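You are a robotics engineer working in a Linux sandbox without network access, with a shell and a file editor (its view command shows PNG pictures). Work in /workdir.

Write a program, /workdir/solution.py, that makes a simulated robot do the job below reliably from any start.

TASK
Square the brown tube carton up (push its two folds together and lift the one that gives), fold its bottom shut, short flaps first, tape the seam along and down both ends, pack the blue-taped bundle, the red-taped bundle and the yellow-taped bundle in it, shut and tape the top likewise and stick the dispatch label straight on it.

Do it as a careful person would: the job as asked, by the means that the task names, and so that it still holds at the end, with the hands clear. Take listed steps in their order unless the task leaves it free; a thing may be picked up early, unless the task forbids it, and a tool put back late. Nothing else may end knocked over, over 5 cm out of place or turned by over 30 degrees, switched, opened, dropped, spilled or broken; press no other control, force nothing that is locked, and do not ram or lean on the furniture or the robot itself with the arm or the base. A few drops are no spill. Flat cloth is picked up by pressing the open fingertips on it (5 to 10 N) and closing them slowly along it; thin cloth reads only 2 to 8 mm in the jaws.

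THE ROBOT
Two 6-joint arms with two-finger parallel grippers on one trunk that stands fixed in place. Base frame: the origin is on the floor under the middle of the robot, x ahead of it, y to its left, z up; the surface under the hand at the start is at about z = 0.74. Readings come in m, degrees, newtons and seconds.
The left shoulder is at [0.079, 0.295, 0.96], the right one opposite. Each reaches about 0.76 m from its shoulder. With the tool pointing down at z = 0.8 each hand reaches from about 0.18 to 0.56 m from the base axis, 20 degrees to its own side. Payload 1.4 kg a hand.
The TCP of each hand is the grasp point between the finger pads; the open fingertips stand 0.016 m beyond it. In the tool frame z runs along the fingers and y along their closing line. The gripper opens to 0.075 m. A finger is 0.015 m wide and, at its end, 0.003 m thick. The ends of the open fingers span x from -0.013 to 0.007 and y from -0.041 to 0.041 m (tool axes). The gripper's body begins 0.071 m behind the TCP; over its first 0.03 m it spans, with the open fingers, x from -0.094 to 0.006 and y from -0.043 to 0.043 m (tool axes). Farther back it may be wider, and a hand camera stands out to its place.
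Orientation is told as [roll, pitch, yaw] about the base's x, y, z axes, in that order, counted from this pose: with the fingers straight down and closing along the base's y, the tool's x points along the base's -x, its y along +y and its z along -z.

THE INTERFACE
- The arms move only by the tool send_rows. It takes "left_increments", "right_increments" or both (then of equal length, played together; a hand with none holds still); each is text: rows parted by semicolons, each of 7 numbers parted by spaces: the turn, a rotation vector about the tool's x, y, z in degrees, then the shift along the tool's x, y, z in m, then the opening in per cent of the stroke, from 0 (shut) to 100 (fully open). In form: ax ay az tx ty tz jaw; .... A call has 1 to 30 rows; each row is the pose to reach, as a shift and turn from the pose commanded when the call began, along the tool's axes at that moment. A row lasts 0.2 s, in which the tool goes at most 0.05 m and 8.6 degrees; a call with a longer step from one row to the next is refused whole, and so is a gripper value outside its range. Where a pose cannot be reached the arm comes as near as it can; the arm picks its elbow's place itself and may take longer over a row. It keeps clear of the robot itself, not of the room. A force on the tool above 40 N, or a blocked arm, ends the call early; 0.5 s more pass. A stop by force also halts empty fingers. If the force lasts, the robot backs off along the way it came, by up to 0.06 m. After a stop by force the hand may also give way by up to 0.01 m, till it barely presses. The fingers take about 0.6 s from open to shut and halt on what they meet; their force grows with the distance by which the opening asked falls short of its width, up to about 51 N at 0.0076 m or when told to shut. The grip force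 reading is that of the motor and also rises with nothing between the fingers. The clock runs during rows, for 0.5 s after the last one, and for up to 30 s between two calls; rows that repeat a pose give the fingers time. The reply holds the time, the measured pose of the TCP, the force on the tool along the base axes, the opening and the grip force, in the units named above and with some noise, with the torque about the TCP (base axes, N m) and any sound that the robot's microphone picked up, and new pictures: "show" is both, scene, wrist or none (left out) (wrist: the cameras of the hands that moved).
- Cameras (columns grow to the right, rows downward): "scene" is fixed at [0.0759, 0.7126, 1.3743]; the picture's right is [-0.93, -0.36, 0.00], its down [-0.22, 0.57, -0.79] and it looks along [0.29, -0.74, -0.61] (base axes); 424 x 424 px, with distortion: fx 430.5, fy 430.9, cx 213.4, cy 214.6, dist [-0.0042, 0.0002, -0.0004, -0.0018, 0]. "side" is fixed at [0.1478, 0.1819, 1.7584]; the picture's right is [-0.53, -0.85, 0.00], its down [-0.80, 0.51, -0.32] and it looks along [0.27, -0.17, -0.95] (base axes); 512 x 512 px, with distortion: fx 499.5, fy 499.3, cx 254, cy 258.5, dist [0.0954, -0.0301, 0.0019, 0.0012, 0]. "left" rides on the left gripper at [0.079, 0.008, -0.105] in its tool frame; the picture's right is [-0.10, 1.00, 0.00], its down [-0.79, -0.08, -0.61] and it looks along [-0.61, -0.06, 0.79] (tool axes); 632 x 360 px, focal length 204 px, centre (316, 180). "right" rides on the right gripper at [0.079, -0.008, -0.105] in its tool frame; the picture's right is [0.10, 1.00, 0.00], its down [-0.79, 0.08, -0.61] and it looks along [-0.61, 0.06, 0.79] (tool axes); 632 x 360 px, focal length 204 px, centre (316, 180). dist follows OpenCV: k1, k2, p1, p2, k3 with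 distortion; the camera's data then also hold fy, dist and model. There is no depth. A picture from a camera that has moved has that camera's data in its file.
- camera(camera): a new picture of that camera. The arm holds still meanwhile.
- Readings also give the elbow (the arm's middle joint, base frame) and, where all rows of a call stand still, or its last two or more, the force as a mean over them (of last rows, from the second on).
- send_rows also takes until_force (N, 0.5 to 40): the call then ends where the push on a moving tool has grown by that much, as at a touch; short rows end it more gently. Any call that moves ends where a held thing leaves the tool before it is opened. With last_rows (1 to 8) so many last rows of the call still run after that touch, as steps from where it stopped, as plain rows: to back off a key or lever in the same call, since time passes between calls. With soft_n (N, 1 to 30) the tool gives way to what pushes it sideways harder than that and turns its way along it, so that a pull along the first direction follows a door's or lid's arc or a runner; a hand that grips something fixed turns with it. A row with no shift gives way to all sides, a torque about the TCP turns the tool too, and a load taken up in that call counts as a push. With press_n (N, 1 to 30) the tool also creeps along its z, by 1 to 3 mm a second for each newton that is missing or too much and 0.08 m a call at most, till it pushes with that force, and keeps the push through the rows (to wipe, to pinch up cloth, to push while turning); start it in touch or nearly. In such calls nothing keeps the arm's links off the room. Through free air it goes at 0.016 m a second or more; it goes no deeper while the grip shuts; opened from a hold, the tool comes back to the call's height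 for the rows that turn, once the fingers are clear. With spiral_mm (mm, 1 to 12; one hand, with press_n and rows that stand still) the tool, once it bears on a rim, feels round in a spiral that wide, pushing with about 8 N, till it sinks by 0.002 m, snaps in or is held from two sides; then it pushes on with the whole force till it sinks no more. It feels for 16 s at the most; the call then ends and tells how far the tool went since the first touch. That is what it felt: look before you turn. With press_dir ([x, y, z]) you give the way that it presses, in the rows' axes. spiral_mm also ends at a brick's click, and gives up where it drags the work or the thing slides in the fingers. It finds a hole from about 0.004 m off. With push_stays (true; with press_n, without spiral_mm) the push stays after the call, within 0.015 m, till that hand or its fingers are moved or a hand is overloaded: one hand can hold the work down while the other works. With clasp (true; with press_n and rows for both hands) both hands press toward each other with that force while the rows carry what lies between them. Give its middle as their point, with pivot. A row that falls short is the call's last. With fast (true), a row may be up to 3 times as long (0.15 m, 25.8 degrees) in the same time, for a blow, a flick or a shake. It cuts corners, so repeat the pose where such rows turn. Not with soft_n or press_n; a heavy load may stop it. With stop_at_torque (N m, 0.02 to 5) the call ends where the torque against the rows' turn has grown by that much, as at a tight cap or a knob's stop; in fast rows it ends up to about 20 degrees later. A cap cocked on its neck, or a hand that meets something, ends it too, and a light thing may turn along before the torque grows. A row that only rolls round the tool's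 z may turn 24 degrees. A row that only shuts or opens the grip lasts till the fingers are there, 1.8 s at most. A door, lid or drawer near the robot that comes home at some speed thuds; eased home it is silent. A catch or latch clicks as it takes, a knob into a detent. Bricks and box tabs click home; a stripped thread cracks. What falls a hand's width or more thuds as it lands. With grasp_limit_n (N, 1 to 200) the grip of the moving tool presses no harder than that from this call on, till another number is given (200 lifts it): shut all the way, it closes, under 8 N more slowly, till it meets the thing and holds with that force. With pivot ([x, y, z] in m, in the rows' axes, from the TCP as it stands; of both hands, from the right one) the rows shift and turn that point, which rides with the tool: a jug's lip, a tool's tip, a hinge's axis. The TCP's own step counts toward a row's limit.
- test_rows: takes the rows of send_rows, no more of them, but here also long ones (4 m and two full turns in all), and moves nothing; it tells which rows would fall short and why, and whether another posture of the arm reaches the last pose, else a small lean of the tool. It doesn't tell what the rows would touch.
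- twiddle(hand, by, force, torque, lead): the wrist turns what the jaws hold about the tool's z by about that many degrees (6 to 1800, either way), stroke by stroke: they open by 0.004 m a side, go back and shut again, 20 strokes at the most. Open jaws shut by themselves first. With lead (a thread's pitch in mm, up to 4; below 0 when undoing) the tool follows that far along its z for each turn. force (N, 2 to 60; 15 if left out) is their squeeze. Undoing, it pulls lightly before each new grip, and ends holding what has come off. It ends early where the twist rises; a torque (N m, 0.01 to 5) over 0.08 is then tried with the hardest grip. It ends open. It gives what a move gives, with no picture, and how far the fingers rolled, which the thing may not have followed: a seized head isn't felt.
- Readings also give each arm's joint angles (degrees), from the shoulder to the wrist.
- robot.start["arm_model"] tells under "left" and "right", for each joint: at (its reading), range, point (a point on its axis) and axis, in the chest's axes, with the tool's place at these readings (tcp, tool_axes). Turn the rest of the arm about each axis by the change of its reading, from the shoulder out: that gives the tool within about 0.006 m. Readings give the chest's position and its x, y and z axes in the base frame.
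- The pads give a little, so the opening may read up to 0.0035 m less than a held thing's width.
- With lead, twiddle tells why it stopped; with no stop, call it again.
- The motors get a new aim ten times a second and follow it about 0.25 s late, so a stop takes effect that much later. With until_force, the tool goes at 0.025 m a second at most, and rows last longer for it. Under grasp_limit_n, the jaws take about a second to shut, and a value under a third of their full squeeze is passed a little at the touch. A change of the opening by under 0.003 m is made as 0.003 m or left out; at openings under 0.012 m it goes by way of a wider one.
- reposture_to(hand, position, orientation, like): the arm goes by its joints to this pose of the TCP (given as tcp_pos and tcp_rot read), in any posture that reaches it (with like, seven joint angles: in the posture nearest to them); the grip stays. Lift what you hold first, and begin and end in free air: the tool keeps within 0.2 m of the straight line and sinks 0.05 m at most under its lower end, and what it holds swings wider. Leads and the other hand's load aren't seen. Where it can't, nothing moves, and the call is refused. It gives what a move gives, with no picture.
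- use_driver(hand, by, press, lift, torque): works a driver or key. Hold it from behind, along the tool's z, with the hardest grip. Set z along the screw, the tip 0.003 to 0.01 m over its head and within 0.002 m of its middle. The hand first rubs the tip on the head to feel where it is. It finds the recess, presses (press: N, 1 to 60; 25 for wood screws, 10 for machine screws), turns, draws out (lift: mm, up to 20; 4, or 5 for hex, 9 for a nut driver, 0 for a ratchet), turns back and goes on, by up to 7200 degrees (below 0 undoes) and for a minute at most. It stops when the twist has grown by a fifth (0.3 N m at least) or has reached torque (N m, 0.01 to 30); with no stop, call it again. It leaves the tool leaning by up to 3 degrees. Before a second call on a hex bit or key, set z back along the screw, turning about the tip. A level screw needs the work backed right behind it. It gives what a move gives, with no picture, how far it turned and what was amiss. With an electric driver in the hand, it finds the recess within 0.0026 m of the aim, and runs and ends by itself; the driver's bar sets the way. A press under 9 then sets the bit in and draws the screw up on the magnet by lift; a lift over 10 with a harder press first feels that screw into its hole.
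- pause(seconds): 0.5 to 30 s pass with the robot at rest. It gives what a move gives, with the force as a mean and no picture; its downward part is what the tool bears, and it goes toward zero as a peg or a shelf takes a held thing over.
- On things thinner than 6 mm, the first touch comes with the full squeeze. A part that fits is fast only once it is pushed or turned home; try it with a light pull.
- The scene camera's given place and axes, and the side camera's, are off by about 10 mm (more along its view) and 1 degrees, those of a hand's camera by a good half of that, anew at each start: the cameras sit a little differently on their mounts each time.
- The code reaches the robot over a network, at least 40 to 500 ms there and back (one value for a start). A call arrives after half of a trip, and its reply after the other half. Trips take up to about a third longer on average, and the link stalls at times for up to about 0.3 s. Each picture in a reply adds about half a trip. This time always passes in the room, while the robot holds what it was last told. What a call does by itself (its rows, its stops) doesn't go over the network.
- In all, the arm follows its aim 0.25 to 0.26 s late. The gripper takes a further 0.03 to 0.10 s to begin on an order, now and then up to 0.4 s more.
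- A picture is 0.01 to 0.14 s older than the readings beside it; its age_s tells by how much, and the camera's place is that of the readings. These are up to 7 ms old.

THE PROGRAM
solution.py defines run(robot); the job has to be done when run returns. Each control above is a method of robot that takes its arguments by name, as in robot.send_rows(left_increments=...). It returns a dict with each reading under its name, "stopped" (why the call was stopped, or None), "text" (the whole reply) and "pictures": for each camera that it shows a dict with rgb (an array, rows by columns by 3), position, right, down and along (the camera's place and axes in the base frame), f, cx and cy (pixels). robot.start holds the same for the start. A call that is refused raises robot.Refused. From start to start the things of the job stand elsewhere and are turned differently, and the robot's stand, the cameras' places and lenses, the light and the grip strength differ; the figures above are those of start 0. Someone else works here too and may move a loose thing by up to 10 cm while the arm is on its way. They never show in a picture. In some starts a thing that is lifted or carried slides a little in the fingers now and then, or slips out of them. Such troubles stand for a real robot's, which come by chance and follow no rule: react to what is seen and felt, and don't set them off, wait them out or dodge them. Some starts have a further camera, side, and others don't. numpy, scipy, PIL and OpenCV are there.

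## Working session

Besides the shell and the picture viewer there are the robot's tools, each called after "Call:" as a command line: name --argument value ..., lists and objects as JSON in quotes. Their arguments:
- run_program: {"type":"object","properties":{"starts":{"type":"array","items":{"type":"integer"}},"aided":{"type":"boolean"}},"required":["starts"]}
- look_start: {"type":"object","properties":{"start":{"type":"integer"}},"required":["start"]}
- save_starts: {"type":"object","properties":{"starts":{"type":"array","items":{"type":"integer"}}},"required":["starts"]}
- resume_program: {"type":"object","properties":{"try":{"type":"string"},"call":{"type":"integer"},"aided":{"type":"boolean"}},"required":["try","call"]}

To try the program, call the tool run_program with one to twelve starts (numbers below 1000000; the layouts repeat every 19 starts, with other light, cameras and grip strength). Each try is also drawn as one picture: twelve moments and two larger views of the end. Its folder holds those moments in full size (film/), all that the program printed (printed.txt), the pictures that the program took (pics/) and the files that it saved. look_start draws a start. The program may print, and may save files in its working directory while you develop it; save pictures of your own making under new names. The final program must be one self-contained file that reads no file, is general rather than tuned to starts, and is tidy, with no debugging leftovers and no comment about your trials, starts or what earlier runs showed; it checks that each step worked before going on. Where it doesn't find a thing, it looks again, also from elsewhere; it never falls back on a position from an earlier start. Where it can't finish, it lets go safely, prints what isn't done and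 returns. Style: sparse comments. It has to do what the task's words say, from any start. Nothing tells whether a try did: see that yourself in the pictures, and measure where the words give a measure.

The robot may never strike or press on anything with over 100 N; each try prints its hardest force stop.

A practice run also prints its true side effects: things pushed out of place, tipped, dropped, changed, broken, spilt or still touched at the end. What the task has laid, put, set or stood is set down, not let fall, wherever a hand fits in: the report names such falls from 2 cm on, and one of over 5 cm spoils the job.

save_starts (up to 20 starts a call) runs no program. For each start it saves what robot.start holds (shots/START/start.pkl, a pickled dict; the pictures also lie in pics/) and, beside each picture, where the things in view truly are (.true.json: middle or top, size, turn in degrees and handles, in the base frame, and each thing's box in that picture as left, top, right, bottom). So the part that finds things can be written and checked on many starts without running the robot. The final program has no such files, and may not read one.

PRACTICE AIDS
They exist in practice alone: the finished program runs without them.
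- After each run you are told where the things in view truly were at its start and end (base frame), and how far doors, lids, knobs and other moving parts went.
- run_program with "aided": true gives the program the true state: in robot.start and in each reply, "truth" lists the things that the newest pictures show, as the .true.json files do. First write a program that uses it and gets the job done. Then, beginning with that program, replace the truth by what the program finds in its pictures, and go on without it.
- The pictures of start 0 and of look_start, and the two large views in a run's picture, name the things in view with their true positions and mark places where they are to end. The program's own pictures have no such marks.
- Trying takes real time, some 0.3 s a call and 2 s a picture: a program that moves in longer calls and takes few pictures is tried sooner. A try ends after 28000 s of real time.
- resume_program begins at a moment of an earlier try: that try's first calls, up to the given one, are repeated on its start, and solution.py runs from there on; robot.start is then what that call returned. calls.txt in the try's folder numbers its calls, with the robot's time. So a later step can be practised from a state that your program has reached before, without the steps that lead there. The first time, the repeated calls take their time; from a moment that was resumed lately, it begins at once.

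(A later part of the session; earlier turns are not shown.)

```bash
cd /workdir; cat src/40_sight* src/50_things*
```

```text
# ---------------------------------------------------------------- sight

CARD_COLOUR = vec(166, 136, 98)
TINTS = {
    "card": lambda r, g, b, s: np.minimum((r - b) / s - 0.055, 0.33 - (r - b) / s) / 0.06,
    "white": lambda r, g, b, s: np.minimum((b - 125) / 50, (0.09 - np.abs(r - b) / s) / 0.03),
    "orange": lambda r, g, b, s: np.minimum((r - b) / s - 0.22, (r - g) / s - 0.085) / 0.05,
    "red": lambda r, g, b, s: np.minimum((r - g) / s - 0.1, (r - g - 2.5 * (g - b)) / s - 0.02) / 0.05,
    "yellow": lambda r, g, b, s: np.minimum((g - b - 1.3 * (r - g)) / s - 0.025, (r - b) / s - 0.065) / 0.03,
    "green": lambda r, g, b, s: np.minimum((g - r) / s - 0.006, (g - b) / s + 0.004) / 0.016,
    "blue": lambda r, g, b, s: ((b - r) / s - 0.13) / 0.08,
}


def slab(pose, low, high):
    return pose @ np.array([(x, y, z) for x in (low[0], high[0]) for y in (low[1], high[1]) for z in (low[2], high[2])])


def drum(pose, radius, low, high, sides=20):
    turns = np.arange(sides) * 360 / sides
    return pose @ np.vstack([vec(radius * cos(turns), radius * sin(turns), z) for z in (low, high)])


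def gripper_solids(width):
    """The gripper as its own camera sees it, in tool axes."""
    finger = np.array([(0.007, -0.002, 0.017), (-0.01, -0.002, 0.017), (0.007, 0.004, 0.017), (0.006, 0.013, -0.02),
                       (0.006, -0.002, -0.07), (0.006, 0.024, -0.058), (0.006, 0.02, -0.072), (-0.055, -0.002, -0.052)])
    return [(finger + vec(0, width / 2, 0)) * vec(1, side, 1) for side in (1, -1)] + [
        slab(Pose(), (-0.09, -0.046, -0.12), (0.007, 0.046, -0.063))]


def pick(image, spots, outside=0.0):
    spots = np.float32(spots)
    return cv2.remap(image, spots[..., 0], spots[..., 1], cv2.INTER_LINEAR, borderValue=outside)


class View:
    """A picture, the place of its camera, and what hides things in it."""

    def __init__(self, camera, picture, readings, widths):
        self.camera, self.raw, self.readings, self.widths = camera, picture["rgb"], readings, widths
        u, _, v = np.linalg.svd(np.column_stack([picture["right"], picture["down"], picture["along"]]))
        self.pose = self.given = Pose(picture["position"], u @ v)
        self.mount = readings[camera].inv() @ self.given if camera in HANDS else None
        self.focal = vec(picture["f"], picture.get("fy", picture["f"]))
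        self.centre = vec(picture["cx"], picture["cy"]) - 0.5
        self.dist = picture.get("dist")
        self.size = self.raw.shape[:2]

    def develop(self, gain, balls, boxes, solids):
        self.rgb, self.tints = np.float32(self.raw * gain), {}
        rows, columns = np.mgrid[1.5:self.size[0]:4, 1.5:self.size[1]:4]
        rays = unit(vec((columns - self.centre[0]) / self.focal[0], (rows - self.centre[1]) / self.focal[1], 1)) @ self.pose.R.T
        offsets = balls[:, :3] - self.pose.p
        along = rays @ offsets.T
        front = np.where((along > 0) & (norm(offsets) ** 2 - along ** 2 < balls[:, 3] ** 2), along, 9).min(-1)
        for box in boxes:
            front = np.minimum(front, box.hit(self.pose.p, rays))
        front[self.paint(solids, 4) > 0] = 0
        self.front = cv2.erode(np.float32(front), np.ones((3, 3), np.uint8))

    def project(self, points, pose=None):
        pose = pose or self.pose
        local = (points - pose.p) @ pose.R
        xy = local[..., :2] / np.maximum(local[..., 2:], 0.005)
        if self.dist is not None:
            k1, k2, p1, p2, k3 = self.dist
            x, y = xy[..., 0], xy[..., 1]
            r = np.minimum(x * x + y * y, 0.7)
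            grow = 1 + r * (k1 + r * (k2 + r * k3))
            xy = vec(x * grow + 2 * p1 * x * y + p2 * (r + 2 * x * x), y * grow + p1 * (r + 2 * y * y) + 2 * p2 * x * y)
        return xy * self.focal + self.centre

    def depth(self, points):
        return (points - self.pose.p) @ self.pose.R[:, 2]

    def sees(self, points):
        spots = self.project(points)
        inside = ((spots > 3) & (spots < vec(*self.size[::-1]) - 4)).all(-1) & (self.depth(points) > 0.02)
        cells = np.where(inside[..., None], spots // 4, 0).astype(int)
        return inside & (norm(points - self.pose.p) < self.front[cells[..., 1], cells[..., 0]] + 0.01)

    def paint(self, solids, shrink=1):
        mask = np.zeros([math.ceil((n - (shrink - 1) / 2) / shrink) for n in self.size], np.uint8)
        for solid in solids:
            depth = self.depth(solid) - 0.01
            if (depth < 0).any():
                cuts = [a + (b - a) * da / (da - db) for a, da in zip(solid, depth) for b, db in zip(solid, depth) if da > 0 > db]
                solid = np.array([*solid[depth > 0], *cuts])
            if len(solid):
                spots = (self.project(solid) + 0.5) / shrink - 0.5
                cv2.fillConvexPoly(mask, cv2.convexHull(np.int32(spots * 16)), 1, shift=4)
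        return mask

    def tint(self, colour):
        """For each pixel, how surely it has that colour."""
        if colour not in self.tints:
            r, g, b = np.moveaxis(cv2.GaussianBlur(self.rgb, (0, 0), 0.7), -1, 0)
            self.tints[colour] = np.float32(np.clip(TINTS.get(colour, colour)(r, g, b, r + g + b + 30), 0, 1))
        return self.tints[colour]


def evidence(views, colour, points):
    """For an array of points, from -1 to 1: how surely the cameras see that colour there."""
    total = weights = 0
    for view in views:
        rays = points - view.pose.p
        weight = view.sees(points) * np.abs(rays[..., 2]) / norm(rays) ** 3
        total = total + weight * (2 * pick(view.tint(colour), view.project(points)) - 1)
        weights = weights + weight
    return total / (weights + 0.05)


CELL = 0.005
PLAN = vec(*np.meshgrid(np.arange(0, 1.0, CELL), np.arange(-0.85, 0.85, CELL), indexing="ij"), 0)


def find(views, probes, yaws, allowed=True):
    """The place on the table, and its score, where some probes (colour, x, y, z, weight) fit best."""
    pad, (rows, columns) = 80, PLAN.shape[:2]
    maps = {key: np.pad(np.float32(evidence(views, key[0], PLAN + UP * (TABLE + key[1]))), pad)
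            for key in {(colour, z) for colour, _, _, z, _ in probes}}
    best = (-np.inf, None)
    for yaw in yaws:
        total = np.where(allowed, np.zeros((rows, columns), np.float32), -np.inf)
        for colour, x, y, z, weight in probes:
            i, j = np.round(rz(yaw)[:2, :2] @ (x, y) / CELL).astype(int) + pad
            total += weight * maps[colour, z][i:i + rows, j:j + columns]
        total = cv2.blur(np.maximum(total, -1000), (3, 3))
        if total.max() > best[0]:
            best = total.max(), (*PLAN[np.unravel_index(total.argmax(), total.shape)][:2], yaw)
    return np.array(best[1]), best[0] / sum(abs(probe[4]) for probe in probes)


def outline(view, solids, step=4.0):
    """Points on the outline of some convex solids: two corners, the share between them, and the outward normal."""
    first, found = 0, []
    for solid in solids:
        spots = view.project(solid)
        if (view.depth(solid) > 0.02).all():
            hull = cv2.convexHull(np.float32(spots), returnPoints=False).ravel()
            for i, j in zip(hull, np.roll(hull, -1)):
                along = spots[j] - spots[i]
                length = math.hypot(*along)
                count = min(int(length / step + 0.6), 100)
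                found += [(first + i, first + j, (k + 0.5) / count, along[1] / length, -along[0] / length) for k in range(count)]
        first += len(solid)
    found = np.array(found).reshape(-1, 5)
    if not len(found):
        return found
    points = between(np.vstack(solids), found)
    covered = pick(view.paint(solids), (view.project(points) + 2.5 * found[:, 3:])[None])[0] > 0
    return found[view.sees(points) & ~covered]


def between(corners, samples):
    a, b = corners[samples[:, 0].astype(int)], corners[samples[:, 1].astype(int)]
    return a + samples[:, 2:3] * (b - a)


def seek(view, colour, spots, normals, reach):
    """How far along each normal the colour ends, and how clearly."""
    t = np.arange(-reach - 3, reach + 3.01, 0.5)
    profile = pick(view.tint(colour), spots[:, None] + t[:, None] * normals[:, None], np.nan)
    side = 6 if reach > 5 else 4
    step = np.nan_to_num(cv2.filter2D(profile, -1, np.float32([[1] * side + [0] + [-1] * side]) / side)[:, 6:-6])
    best = (step * (1 - 0.3 * (t[6:-6] / reach) ** 2)).argmax(1)
    shift, clear = t[6:-6][best], step[np.arange(len(best)), best]
    t = np.arange(-2.5, 2.51, 0.5)
    colours = pick(view.rgb, spots[:, None] + (shift[:, None] + t)[..., None] * normals[:, None])
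    inner, outer = colours[:, :2].mean(1), colours[:, -2:].mean(1)
    share = np.einsum("ntc,nc->nt", colours - outer[:, None], inner - outer) / (((inner - outer) ** 2).sum(1)[:, None] + 1)
    return shift + 0.5 * (np.clip(share, 0, 1).sum(1) - len(t) / 2), clear


def adjust(model, start, spread, views, reaches=(16, 8, 4, 3), cameras=None, usual=None):
    """Fits a model's outlines to pictures. model(values) gives (colour, solids) pairs, cameras(values) the views' poses."""
    spread = np.array(spread, float)
    start, x = (np.array(start, float), np.zeros(len(start))) if usual is None else (usual, (start - usual) / spread)
    poses_at = lambda x: cameras(start + x * spread) if cameras else [view.pose for view in views]
    for reach in reaches:
        marks, tried = [], np.zeros(len(views))
        shapes = model(start + x * spread)
        for k, (view, pose) in enumerate(zip(views, poses_at(x))):
            view.pose = pose
            for n, (colour, solids) in enumerate(shapes):
                samples = outline(view, solids)
                if len(samples):
                    spots = view.project(between(np.vstack(solids), samples))
                    shift, clear = seek(view, colour, spots, samples[:, 3:], reach)
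                    marks.append((k, n, samples[clear > 0.4], ((spots * samples[:, 3:]).sum(1) + shift)[clear > 0.4]))
                    tried[k] += len(samples)

        def misses(x):
            corners, poses = [np.vstack(solids) for _, solids in model(start + x * spread)], poses_at(x)
            return np.concatenate([np.zeros(0)] + [(views[k].project(between(corners[n], samples), poses[k]) * samples[:, 3:]).sum(1)
                                                   - edge for k, n, samples, edge in marks])

        miss = misses(x)
        slope = np.column_stack([(misses(x + d) - miss) / 0.001 for d in 0.001 * np.eye(len(x))])
        change = np.zeros(len(x))
        for scale in np.geomspace(reach, max(reach / 6, 1.0), 8):
            weight = 1 / (1 + ((miss + slope @ change) / scale) ** 2) ** 2 / (3 * scale) ** 2
            normal = slope.T @ (slope * weight[:, None]) + np.eye(len(x))
            change = -np.linalg.solve(normal, slope.T @ (weight * miss) + x)
        x = x + change
    owners = np.array([k for k, _, samples, _ in marks for _ in samples], int)
    matched = np.bincount(owners[np.abs(misses(x)) < 2.5], minlength=len(views))
    return SimpleNamespace(values=start + x * spread, doubt=np.sqrt(np.diag(np.linalg.inv(normal))) * spread,
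                           matched=matched.sum(), share=matched.sum() / max(tried.sum(), 1), shares=(matched + 3) / (tried + 4))


def overlap(views, colour, solids):
    """How much more of a model's silhouette lies on its colour than off it."""
    total = 0.0
    for view in views:
        shown = view.front > norm(np.vstack(solids).mean(0) - view.pose.p)
        total += ((2 * view.tint(colour)[1::4, 1::4][:len(shown), :shown.shape[1]] - 1) * shown * view.paint(solids, 4)).sum()
    return total


# ---------------------------------------------------------------- the things

CARD = 0.0036
LENGTH, WIDTH, DEPTH = 0.24, 0.16, 0.101
HALF = ((LENGTH + CARD) / 2, (WIDTH + CARD) / 2)
SPAN = (WIDTH / 2, LENGTH / 2) * 2
FLAP, SLOT = 0.08, 0.004
OPEN, SHUT = (0, 0, 0, 0), (90, 90, 90, 90)


class Carton:
    """Stands at a spot, its lower end open or sealed. The frame is in the middle of the upper mouth, x along the seam.

    Sides count round from +x, so 0 and 2 are the short ones."""

    def __init__(self, at, corner=90.0, flaps=OPEN, sealed=False):
        self.at, self.corner, self.flaps, self.sealed = at, corner, tuple(flaps), sealed
        self.height = DEPTH + 0.001 + (CARD if sealed else FLAP)
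        self.frame = self.mouth()

    def mouth(self):
        return self.at.along(z=self.height)

    def but(self, **changes):
        return type(self)(**{"at": self.at, "corner": self.corner, "flaps": self.flaps, "sealed": self.sealed, **changes})

    def reversed(self):
        return self.but(at=self.at.turned(rz(180)), flaps=self.flaps[2:] + self.flaps[:2])

    def wall(self, k):
        """The middle of a wall's upper edge: x outward, y along the edge."""
        slant = vec(cos(self.corner), sin(self.corner), 0)
        middle, facing = (vec(LENGTH / 2, 0, 0), self.corner - 90) if k % 2 == 0 else (WIDTH / 2 * slant, 90)
        return self.frame @ (Pose(R=rz(180 * (k // 2))) @ Pose(middle, rz(facing)).along(CARD / 2))

    def flap(self, k, angle):
        """A flap's axes: x out of its outer face, z from its hinge to its edge."""
        return self.wall(k).along(z=-CARD * (k % 2 == 0)).turned(ry(-np.asarray(angle)))

    def shapes(self):
        solids = []
        for k, half in enumerate(SPAN):
            lower = self.wall(k).along(z=-DEPTH + CARD * (k % 2 == 0)).turned(rx(180) @ ry(-90 * self.sealed))
            solids.append(slab(self.wall(k), (-CARD / 2, -half, -DEPTH), (CARD / 2, half, 0)))
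            solids += [slab(pose, (-CARD / 2, SLOT - half, 0), (CARD / 2, half - SLOT, FLAP)) for pose in (self.flap(k, self.flaps[k]), lower)]
        return [("card", solids)]

    def walls(self):
        return [Box(self.wall(k), (-CARD / 2, -half, -self.height), (CARD / 2, half, 0)) for k, half in enumerate(SPAN)]

    def leaf(self, k, angle=None):
        flap = self.flap(k, self.flaps[k] if angle is None else angle)
        return Box(flap, (-CARD / 2, SLOT - SPAN[k], 0), (CARD / 2, SPAN[k] - SLOT, FLAP))

    def boxes(self):
        return self.walls() + [self.leaf(k) for k in range(4)]

    def bulk(self, above=0.0):
        return Box(self.frame, (-HALF[0] - CARD / 2, -HALF[1] - CARD / 2, -self.height), (HALF[0] + CARD / 2, HALF[1] + CARD / 2, above))


class Lying(Carton):
    """On a long wall, with the spot under the middle of it: x toward the fold that rises, y away from the mouth."""

    def mouth(self):
        return self.at @ Pose(vec(WIDTH / 2 * cos(self.corner), -DEPTH / 2, CARD + WIDTH / 2 * sin(self.corner)), rx(90))


def row(colour, z, xs, ys, weight=1.0):
    return [(colour, x, y, z, weight) for x in np.atleast_1d(xs) for y in np.atleast_1d(ys)]


def ring(colour, z, x, y, radius, count):
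    return [(colour, x + radius * cos(a), y + radius * sin(a), z, 1.0) for a in np.arange(count) * 360 / count]


FLAT = SimpleNamespace(
    name="carton", yaws=np.arange(-165, -14, 3), least=0.45,
    probes=row("card", 0.008, np.linspace(-0.105, 0.265, 7), (-0.112, 0, 0.112)) + row("card", 0.008, (-0.105, 0.265), (-0.055, 0.055))
    + row("card", 0.008, np.linspace(-0.1, 0.26, 6), (-0.15, 0.15), -1) + row("card", 0.008, (-0.14, 0.3), (-0.1, -0.03, 0.03, 0.1), -1),
    shapes=lambda at: Lying(at, 2).shapes(),
    boxes=lambda at: [Box(at, (-0.124, -0.131, 0), (0.284, 0.131, 0.013))])

BAND, BUNDLE_HALF = 0.062, vec(0.11, 0.019, 0.0175)


def bundle(colour):
    return SimpleNamespace(
        name=colour + " bundle", yaws=np.arange(-90, 90, 5), least=0.45, share=0.25,
        probes=row(colour, 0.025, (-BAND - 0.005, -BAND + 0.005, BAND - 0.005, BAND + 0.005), (-0.006, 0.006))
        + row(colour, 0.025, (-0.1, -0.02, 0.02, 0.1), 0, -1),
        shapes=lambda at: [(colour, [drum(at @ Pose((x, 0, 0.017), ry(90)), 0.019, -0.012, 0.012, 12) for x in (-BAND, BAND)])],
        boxes=lambda at: [Box(at.along(z=BUNDLE_HALF[2]), -BUNDLE_HALF, BUNDLE_HALF)])


BUNDLES = [bundle(colour) for colour in ("blue", "red", "yellow")]

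# The tape gun lies on its side, its nose toward +x.
ROLL, ROLLER, GUN_MIDDLE = vec(0.034, 0.01, 0), vec(0.145, -0.046, 0), 0.029
GUN = SimpleNamespace(
    name="tape gun", yaws=np.arange(-180, 180, 5), least=0.4, share=0.55,
    probes=ring("orange", 0.053, *ROLL[:2], 0.045, 8) + ring("blue", 0.053, *ROLL[:2], 0.024, 4)
    + row("blue", 0.035, np.linspace(-0.14, -0.05, 6), -0.017) + row("blue", 0.035, (-0.12, -0.07), (-0.055, 0.02), -1),
    shapes=lambda at: [("orange", [drum(at.along(*ROLL), 0.053, 0.004, 0.052)]),
                       ("blue", [drum(at.along(*ROLL), 0.036, 0.051, 0.052)]),
                       ("blue", [slab(at, (-0.1535, -0.027, 0.014), (-0.028, -0.007, 0.044))])],
    boxes=lambda at: [Box(at, (-0.155, -0.03, 0), (-0.03, -0.004, 0.048)), Box(at, (-0.035, -0.055, 0), (0.09, 0.064, 0.058)),
                      Box(at, (0.09, -0.063, 0), (0.157, -0.01, 0.056))])

# The label lies on its feeder and overhangs it toward -x.
LABEL_HALF, LABEL_HEIGHT = (0.057, 0.038), 0.0752
LABEL = SimpleNamespace(
    name="label", yaws=np.arange(-60, 91, 5), least=0.35, share=0.55,
    probes=row("white", LABEL_HEIGHT, (-0.048, -0.015, 0.015, 0.048), (-0.03, 0.03))
    + row("white", LABEL_HEIGHT, (-0.04, 0, 0.04), (-0.05, 0.05), -1) + row("white", LABEL_HEIGHT, (-0.07, 0.07), (-0.02, 0.02), -1),
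    shapes=lambda at: [("white", [slab(at, (-LABEL_HALF[0], -LABEL_HALF[1], LABEL_HEIGHT), (*LABEL_HALF, LABEL_HEIGHT + 0.0001))])],
    boxes=lambda at: [Box(at, (-0.036, -0.06, 0), (0.086, 0.06, 0.076)), Box(at, (-0.057, -0.038, 0.072), (0, 0.038, 0.078))])

# The leaflet leans back toward +x from the middle of its foot.
LEANING = 27.0
LEAFLET = SimpleNamespace(
    name="leaflet", yaws=np.arange(-30, 76, 3), least=0.3,
    probes=[probe for z in (0.02, 0.12, 0.24) for x in [z * sin(LEANING) / cos(LEANING)] for probe in
            row("white", z, x, np.linspace(-0.195, 0.195, 7)) + row("white", z, x, (-0.235, 0.235), -1)]
    + row("white", 0.02, -0.035, np.linspace(-0.195, 0.195, 7), -1),
    shapes=lambda at: [("white", [slab(at.turned(ry(LEANING)), (0, -0.21, 0), (0.0001, 0.21, 0.297))])],
    boxes=lambda at: [Box(at.turned(ry(LEANING)), (0, -0.21, -0.05), (0.25, 0.21, 0.297))])
```

```bash
cd /workdir; cat src/60_looking* src/65_planning*
```

```text
# ---------------------------------------------------------------- looking

REST = {"left": Pose((0.27, 0.4, 1.0), aim(15, 10)), "right": Pose((0.27, -0.4, 1.0), aim(-15, 10))}
LOW_DOWN = Box(Pose(), (-1, -1, 0), (2, 1, 0.86))
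NEAR_ZONE = [LOW_DOWN, Box(Pose(), (0.49, -1, 0), (2, 1, 2)), Box(Pose(), (-1, 0.5, 0), (2, 1, 2)), Box(Pose(), (-1, -1, 0), (2, -0.56, 2))]
OFFSET_SPREAD = vec(1, 1, 1, 3, 3, 3)
MOUNT_SPREAD, STAND_SPREAD = vec(0.004, 0.004, 0.004, 0.6, 0.6, 0.6), vec(0.008, 0.008, 0.015, 1, 1, 1)


class Eyes(Arms):
    def __init__(self, robot):
        super().__init__(robot)
        self.cameras = list(robot.start["pictures"])
        self.fixed = [camera for camera in self.cameras if camera not in HANDS]
        self.fix = {camera: np.zeros(6) for camera in self.cameras}
        self.gain = {camera: np.ones(3) for camera in self.cameras}
        self.first_views = [self.view(camera, picture) for camera, picture in robot.start["pictures"].items()]
        self.mount = {view.camera: view.mount for view in self.first_views}
        self.at = {}

    def view(self, camera, picture):
        view = View(camera, picture, {hand: self.reading(hand) for hand in HANDS}, {hand: self.width(hand) for hand in HANDS})
        return self.develop(view)

    def develop(self, view):
        balls, solids = [], []
        view.pose = view.given @ nudge(self.fix[view.camera])
        for hand in HANDS:
            q = self.true_joints(hand, view.readings[hand])
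            arm = Stance(hand, q, 100 * view.widths[hand] / STROKE)
            balls.append(np.column_stack([arm.centres, arm.radii])[GRIPPER + 2 if hand == view.camera else 0:])
            if hand == view.camera:
                view.pose = tool_at(hand, q) @ view.mount @ nudge(self.fix[hand])
                solids = [view.pose @ (view.mount.inv() @ solid) for solid in gripper_solids(view.widths[hand])]
        view.develop(self.gain[view.camera], np.vstack(balls), TRUNK, solids)
        return view

    def shoot(self, *cameras):
        views = []
        for camera in cameras:
            reply = self.robot.camera(camera=camera)
            self.reply = {**self.reply, **reply}
            views.append(self.view(camera, reply["pictures"][camera]))
        return views

    def eye_pose(self, hand, target, bearing, slope, distance, roll, above=17.0):
        """The tool's pose from which its camera sees the target clear of the fingers."""
        R = aim(bearing, 90 - slope, roll + 90) @ rx(-above)
        return Pose(target, R).along(0, distance * sin(above), -distance * cos(above)) @ self.mount[hand].inv()

    def peer(self, hand, target, bearing=None, slope=(35, 60, 89), distance=(0.2, 0.27, 0.5), avoid=()):
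        """Takes the hand where its camera sees the target well."""
        here, other = self.true_joints(hand, self.told[hand]), self.stance(OTHER[hand])
        ahead = heading(target - ROOT[hand])

        def score(c):
            arm = self.stance(hand, self.eye_pose(hand, target, c.bearing, c.slope, c.distance, c.roll), self.jaw[hand], self.held[hand])
            room = np.minimum(self.ease(arm, beside=other, avoid=[TABLE_TOP, *self.boxes.get("carton", ()), *avoid]), 45)
            return [room - 0.004 * norm((arm.q - here) * SWEEP)]

        c = search(score, 35, bearing=bearing or (ahead - 120, ahead, ahead + 120, 1), slope=slope, distance=distance, roll=(-180, 0, 180, 0))
        if c.ease < 8:
            return False
        self.go(hand, self.eye_pose(hand, target, c.bearing, c.slope, c.distance, c.roll))
        return True

    def note(self, thing, values):
        self.at[thing.name] = spot(*values[:3])
        self.boxes[thing.name] = thing.boxes(self.at[thing.name])

    def spy(self, thing, views, near=None):
        """The thing's place on the table as these views show it, or None."""
        allowed = True if near is None else norm((PLAN - near)[..., :2]) < 0.16
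        for box in self.boxes.get(GUN.name, ()) if thing is not GUN else ():
            allowed = allowed & (box.distance(PLAN + UP * (TABLE + 0.02)) > 0.04)
        values, score = find(views, thing.probes, thing.yaws, allowed)
        if score < thing.least:
            return None
        fit = adjust(lambda v: thing.shapes(spot(*v)), values, (0.02, 0.02, 6), views, (8, 4, 3))
        return fit.values if fit.matched > 12 else values

    def sweep(self):
        """Views of the table all round, from close to the robot."""
        for bearing in (0, 40, -40):
            for hand in HANDS:
                target = ROOT[hand] * vec(1, 0.7, 0) + vec(0.45 * cos(bearing), 0.45 * sin(bearing), TABLE)
                if self.peer(hand, target, slope=(35, 50, 80), distance=(0.3, 0.45, 0.6), avoid=NEAR_ZONE):
                    yield self.shoot(hand, *self.fixed)

    # ------------------------------------------------------------ calibration

    def telling_poses(self, hand, target, count):
        """Postures that look at the target and differ enough to tell each joint's offset from the camera's own."""
        rng = np.random.default_rng(2)
        draws = rng.uniform((-180, 40, 0.22, -180), (180, 88, 0.5, 180), (12000, 4))
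        arm = self.stance(hand, self.eye_pose(hand, target, *draws.T), self.jaw[hand])
        q = arm.q[self.ease(arm, beside=self.stance(OTHER[hand]), avoid=NEAR_ZONE) > 15]
        tool, points, axes = forward(hand, q)
        eye = tool @ self.mount[hand]
        shifts = np.radians(np.cross(axes, eye.p[:, None] - points)) @ eye.R / 0.002
        effects = np.concatenate([shifts, axes @ eye.R / 0.4], -1) * OFFSET_SPREAD[:, None]
        effects = np.concatenate([effects, np.tile(np.diag(MOUNT_SPREAD / vec(*[0.002] * 3, *[0.4] * 3)), (len(q), 1, 1))], 1)
        known, chosen = np.eye(12), []
        for _ in range(min(count, len(q))):
            best = np.linalg.slogdet(known + effects @ flip(effects))[1].argmax()
            known = known + effects[best] @ effects[best].T
            chosen.append(q[best])
        here = self.true_joints(hand, self.told[hand])
        while chosen:
            here = chosen.pop(np.argmin([norm((q - here) * SWEEP) for q in chosen]))
            yield tool_at(hand, here)

    def tune(self, views, things, reaches):
        """Fits the joints' offsets, the cameras' places and the things' places to the views, all at once."""
        places = np.ravel([(*self.at[thing.name].p[:2], self.at[thing.name].yaw) for thing in things])
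        begun = np.concatenate([*self.offset.values(), *self.fix.values(), places])
        spread = np.concatenate([OFFSET_SPREAD] * 2 + [MOUNT_SPREAD if camera in HANDS else STAND_SPREAD for camera in self.cameras]
                                + [(0.03, 0.03, 6)] * len(things))
        count = 12 + 6 * len(self.cameras)
        joints = [self.true_joints(v.camera, v.readings[v.camera]) - self.offset[v.camera] if v.mount else None for v in views]

        def cameras(values):
            parts = values[:count].reshape(-1, 6)
            offset, fix = dict(zip(HANDS, parts)), {camera: nudge(part) for camera, part in zip(self.cameras, parts[2:])}
            return [(tool_at(v.camera, q + offset[v.camera]) @ v.mount if v.mount else v.given) @ fix[v.camera] for v, q in zip(views, joints)]

        def model(values):
            return [shape for thing, place in zip(things, values[count:].reshape(-1, 3)) for shape in thing.shapes(spot(*place))]

        fit = adjust(model, begun, spread, views, reaches, cameras, usual=np.append(np.zeros(count), places))
        parts = fit.values[:count].reshape(-1, 6)
        self.offset, self.fix = dict(zip(HANDS, parts)), dict(zip(self.cameras, parts[2:]))
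        for thing, place in zip(things, fit.values[count:].reshape(-1, 3)):
            self.note(thing, place)
        for view in views:
            self.develop(view)
        return fit

    def balance(self, views):
        """Scales each camera's colours so that the carton has its usual colour."""
        points = self.at["carton"] @ vec(*np.meshgrid(np.linspace(-0.08, 0.24, 9), np.linspace(-0.09, 0.09, 6)), 0.009)
        for camera in self.cameras:
            colours = np.vstack([np.zeros((0, 3))] + [pick(v.raw, v.project(points))[v.sees(points)] for v in views if v.camera == camera])
            if len(colours) > 15:
                self.gain[camera] = CARD_COLOUR / np.median(colours, 0)
        for view in views:
            self.develop(view)

    def calibrate(self):
        """The flat carton serves as the target: its outline from many postures tells where the hands truly are."""
        views, sweep = self.first_views, self.sweep()
        for _ in range(4):
            place, score = find(views, FLAT.probes, FLAT.yaws)
            while score < 0.3:
                views = next(sweep, None)
                if views is None:
                    raise Trouble("the carton is nowhere to be seen")
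                place, score = find(views, FLAT.probes, FLAT.yaws)
            self.note(FLAT, place)
            views = []
            for hand in HANDS:
                self.go(OTHER[hand], REST[OTHER[hand]])
                views += self.shoot(*self.fixed)
                for pose in self.telling_poses(hand, self.at["carton"] @ vec(0.08, 0, 0), 9):
                    self.go(hand, pose)
                    views += self.shoot(hand)
            views += self.shoot(*self.fixed)
            self.note(FLAT, find(views, FLAT.probes, FLAT.yaws)[0])
            self.tune(views, [FLAT], (32, 20, 10))
            self.balance(views)
            fit = self.tune(views, [FLAT], (10, 5, 3))
            if (fit.shares > 0.5).mean() > 0.85:
                return views
            views = views[-6:]
        raise Trouble("the cameras' pictures of the carton do not agree")

    def map_table(self, views):
        """The table reaches as far as the colour round the carton does, and a green bench may go on from it.

        Walls may stand along the table's remote sides."""
        hue = lambda r, g, b, s: vec(r - b, 2 * g - r - b) / s[..., None]
        cells = PLAN + UP * TABLE
        away = self.boxes["carton"][0].distance(cells.reshape(-1, 3)).reshape(PLAN.shape[:2])
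        near = cells[(away > 0.015) & (away < 0.05)][None]
        colours = np.vstack([pick(v.rgb, v.project(near))[v.sees(near)] for v in views])
        usual = np.median(hue(*colours.T, colours.sum(1) + 30), 0)
        alike = evidence(views, lambda *rgbs: (0.045 - norm(hue(*rgbs) - usual)) / 0.015, cells) > 0.3
        parts = cv2.connectedComponents(cv2.morphologyEx(np.uint8(alike | (away < 0.02)), cv2.MORPH_OPEN, np.ones((4, 4))))[1]
        top = cells[parts == parts.flat[away.argmin()]]
        yaws = np.arange(-45, 45, 0.5) + wrap(self.at["carton"].yaw + 90)
        bounds = np.array([np.percentile(top @ rz(yaw), (0.1, 99.9), axis=0) for yaw in yaws])
        best = np.prod(np.diff(bounds, axis=1)[:, 0, :2], 1).argmin()
        self.table = Box(Pose(R=rz(yaws[best])), bounds[best, 0] - UP, bounds[best, 1] + UP)
        surface = (self.table.distance(cells) < 0.01) | (evidence(views, "green", cells) > 0.3)
        surface = cv2.morphologyEx(np.uint8(surface), cv2.MORPH_CLOSE, np.ones((4, 4)))
        self.footing = CELL * (cv2.distanceTransform(surface, cv2.DIST_L2, 3) - cv2.distanceTransform(1 - surface, cv2.DIST_L2, 3))
        self.boxes["walls"] = []
        for k in range(4):
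            side = self.table.pose.turned(rz(90 * k)).along(self.table.half[k % 2])
            if max((side.inv() @ root)[0] for root in ROOT.values()) < -0.25:
                self.boxes["walls"].append(Box(side, (-0.02, -2, -1), (1, 2, 1)))

    def survey(self):
        self.boxes["near zone"] = NEAR_ZONE
        views, sweep = self.calibrate(), self.sweep()
        things = [GUN, *BUNDLES, LABEL, LEAFLET]
        while True:
            for thing in things:
                place = None if thing.name in self.at else self.spy(thing, views)
                if place is not None:
                    self.note(thing, place)
            missing = [thing.name for thing in things if thing.name not in self.at]
            more = next(sweep, None) if missing else None
            if more is None:
                break
            views += more
        if set(missing) - {"leaflet"}:
            raise Trouble("not found: " + ", ".join(missing))
        self.tune(views, [FLAT, GUN, LABEL], (5, 3))
        self.go("left", REST["left"])
        self.map_table(views + self.shoot("left"))
        del self.boxes["near zone"]


# ---------------------------------------------------------------- planning

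EITHER = (-1, 0, 1, 0)


def plan(**ranges):
    """Marks a method that works a motion out, and rates its ease, for values within these ranges."""
    def mark(method):
        method.ranges = ranges
        return method
    return mark


def sign(value):
    return np.where(value < 0, -1.0, 1.0)


class Planner(Eyes):
    def best(self, method, *given, **ranges):
        return self.suited(method, *given, search(lambda c: [method(*given, c).ease], effort=2, **{**method.ranges, **ranges}))

    def suited(self, method, *given):
        motion = method(*given)
        motion.c, motion.ease = given[-1], np.min(motion.ease)
        return motion

    def best_spot(self, uses, **ranges):
        """The spot that suits all its uses, each a planning method with its arguments. Gives the spot and its ease.

        Each spot tries several variants of each use; those that did well at good spots are bred on."""
        rng, stock, variants = np.random.default_rng(3), {}, 8

        def score(c):
            eases, fittest = [], []
            for k, (method, *given) in enumerate(uses(spot(*[np.repeat(v, variants) for v in (c.x, c.y, c.yaw)]))):
                low, wished, high, _, named = spans(method.ranges)
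                size = (len(c.x) * variants, len(low))
                parents = rng.choice(stock.get(k, [wished]), size[0]) + rng.normal(size=size) * (high - low) * rng.choice((0, 0.04, 0.12), size)
                trials = np.where(rng.random(size) < (0.08 if stock else 0.7), rng.uniform(low, high, size), np.clip(parents, low, high))
                ease = method(*given, named(trials.T)).ease.reshape(-1, variants)
                eases.append(ease.max(1))
                fittest.append(trials.reshape(*ease.shape, -1)[np.arange(len(ease)), ease.argmax(1)])
            good = np.argsort(-np.minimum(eases, 15).sum(0))[:len(c.x) // 4]
            stock.update({k: trials[good] for k, trials in enumerate(fittest)})
            return eases

        c = search(score, effort=2, **ranges)
        return spot(c.x, c.y, c.yaw), c.ease

    def room(self, box, without=()):
        """The ease for a thing that fills this box."""
        points = box.points((7, 5, 3))
        others = self.obstacles("carton", *without)
        return 8 + 1000 * least(*[other.distance(points).min(-1) for other in others], *[box.distance(other.points()).min(-1) for other in others])

    def support(self, box):
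        """How far inside the edge of table and bench a box stands."""
        cells = np.round((box.points((5, 3, 1)) - PLAN[0, 0]) / CELL).astype(int)
        return least(1000 * self.footing[tuple(np.clip(cells[..., k], 0, PLAN.shape[k] - 1) for k in range(2))].min(-1))

    # ------------------------------------------------------------ keeping track of things

    def place(self, carton):
        self.carton = carton
        self.boxes["carton"] = carton.boxes()

    def fit(self, guess, views, doubt, reaches):
        def carton(v):
            return guess.but(at=spot(*v[:3]), corner=v[3], flaps=v[4:])

        values = np.array([*guess.at.p[:2], guess.at.yaw, guess.corner, *guess.flaps])
        fit = adjust(lambda v: carton(v).shapes(), values, np.multiply((0.01, 0.01, 3, 3, 4, 4, 4, 4), doubt), views, reaches)
        fit.carton = carton(fit.values)
        return fit

    def inspect(self, *hands, doubt=1):
        """Corrects the carton's place and shape from where the cameras are now. Tells whether it is about as expected."""
        views = self.shoot(*hands, *self.fixed)
        fit, expected = self.fit(self.carton, views, doubt, (20, 10, 5, 3)), self.carton
        if fit.share < 0.6:
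            return False
        self.place(fit.carton)
        far, turned = expected.at.gap(fit.carton.at)
        return far < 0.02 and turned < 8

    def locate(self, *guesses):
        """Looks for the carton with the hands clear, wherever near its guessed places it may be."""
        guesses, views = guesses or [self.carton], []
        for attempt in range(3):
            for hand in HANDS:
                target = guesses[0].frame @ vec(0, 0, -DEPTH / 2)
                if self.peer(hand, target, slope=(20, 55 - 12 * attempt, 80), distance=(0.25, 0.36, 0.6), avoid=self.wary(0.06)):
                    views += self.shoot(hand)
            views += self.shoot(*self.fixed)
            fits = [self.fit(guess, views, 3, (24, 12, 6, 3)) for guess in guesses]
            if max(fit.share for fit in fits) < 0.75:
                shifts = np.arange(-0.15, 0.16, 0.03)
                trials = [guess.but(at=guess.at.moved(x, y).turned(rz(turn)))
                          for guess in guesses for x in shifts for y in shifts for turn in (-40, -20, 0, 20, 40)]
                trials.sort(key=lambda trial: -overlap(views, *trial.shapes()[0]))
                fits += [self.fit(trial, views, 4, (30, 20, 12, 6, 3)) for trial in trials[:5]]
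            fit = max(fits, key=lambda fit: fit.share * fit.matched)
            if fit.share > 0.65:
                return self.place(fit.carton)
        raise Trouble("the carton cannot be made out")

    def wary(self, margin):
        points = np.vstack([box.points() for box in self.boxes["carton"]])
        return [Box(Pose(), points.min(0) - margin, points.max(0) + margin)]

    def check(self, thing, *hands):
        """Corrects a thing's place from where the cameras are now; if it has gone, finds it anew and says so."""
        at, views = self.at[thing.name], self.shoot(*hands, *self.fixed)
        fit = adjust(lambda v: thing.shapes(spot(*v)), (*at.p[:2], at.yaw), (0.008, 0.008, 3), views, (14, 7, 4, 3))
        if fit.share > thing.share and fit.matched > 15:
            self.note(thing, fit.values)
            return at.gap(self.at[thing.name])[0] < 0.015
        self.look_for(thing)
        return False

    def look_for(self, thing):
        near, views = self.at[thing.name].p, []
        for hand in sorted(HANDS, key=lambda hand: norm(ROOT[hand] - near)) * 2:
            if self.peer(hand, near, slope=(35, 50 if views else 70, 89), distance=(0.22, 0.33, 0.6), avoid=[LOW_DOWN]):
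                views += self.shoot(hand, *self.fixed)
                place = self.spy(thing, views, near)
                if place is not None:
                    return self.note(thing, place)
        for more in self.sweep():
            views += more
            place = self.spy(thing, views)
            if place is not None:
                return self.note(thing, place)
        raise Trouble("the %s is nowhere to be seen" % thing.name)

    # ------------------------------------------------------------ getting there and away

    def rest(self, *hands):
        for hand in hands or HANDS:
            if self.aimed(hand).gap(REST[hand])[0] > 0.01:
                self.go(hand, REST[hand])

    def stand_by(self, motion):
        """Takes the hands to where a motion begins, and a hand that it does not use out of the way."""
        if motion.ease < 0:
            raise Trouble("there is no room for the arms")
        for hand in set(HANDS) - set(motion.ready):
            self.rest(hand)
        for hand, (pose, jaw) in motion.ready.items():
            self.grip(hand, jaw)
            if self.stance(hand, pose, jaw, self.held[hand]).apart(self.stance(OTHER[hand])) < min(motion.ease, 30) - 2:
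                self.rest(OTHER[hand])
            self.go(hand, pose)

    def prepare(self, method, *given, **ranges):
        """Plans a motion at the carton, goes to its beginning, and suits it to what is seen from there."""
        motion = self.best(method, self.carton, *given, **ranges)
        self.stand_by(motion)
        if not self.inspect(*motion.ready):
            raise Trouble("the carton is not where it was")
        return self.suited(method, self.carton, *given, motion.c)

    def withdraw(self):
        """Lets go of the carton and draws the hands back from whatever they touch."""
        for hand in HANDS:
            if len(self.held[hand]):
                continue
            self.told[hand] = self.reading(hand)
            self.anchor(hand)
            if min(self.stance(hand).gap(box) for box in [TABLE_TOP, *self.obstacles("trunk")]) > 20:
                continue
            if 0.001 < self.width(hand) < 0.008:
                self.grip(hand, 40)
            tool, other = self.tool(hand), self.stance(OTHER[hand])
            away = lambda c: tool.along(z=-c.back).moved(z=c.up)
            c = search(lambda c: [self.ease(self.stance(hand, away(c), self.jaw[hand]), beside=other, avoid=[TABLE_TOP, *self.boxes["carton"]])],
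                       back=(0, 0.05, 0.09), up=(0, 0.02, 0.09))
            try:
                self.move(0.06, **{hand: away(c)})
            except Trouble:
                pass

    def persist(self, done, attempt, tries=5, recover=None):
        """Repeats an attempt, looking afresh after any trouble, until the result is there."""
        failure = Trouble("no progress")
        for _ in range(tries):
            if done():
                return
            try:
                attempt()
            except Trouble as trouble:
                failure = trouble
                self.withdraw()
                (recover or self.locate)()
        if not done():
            raise failure
```

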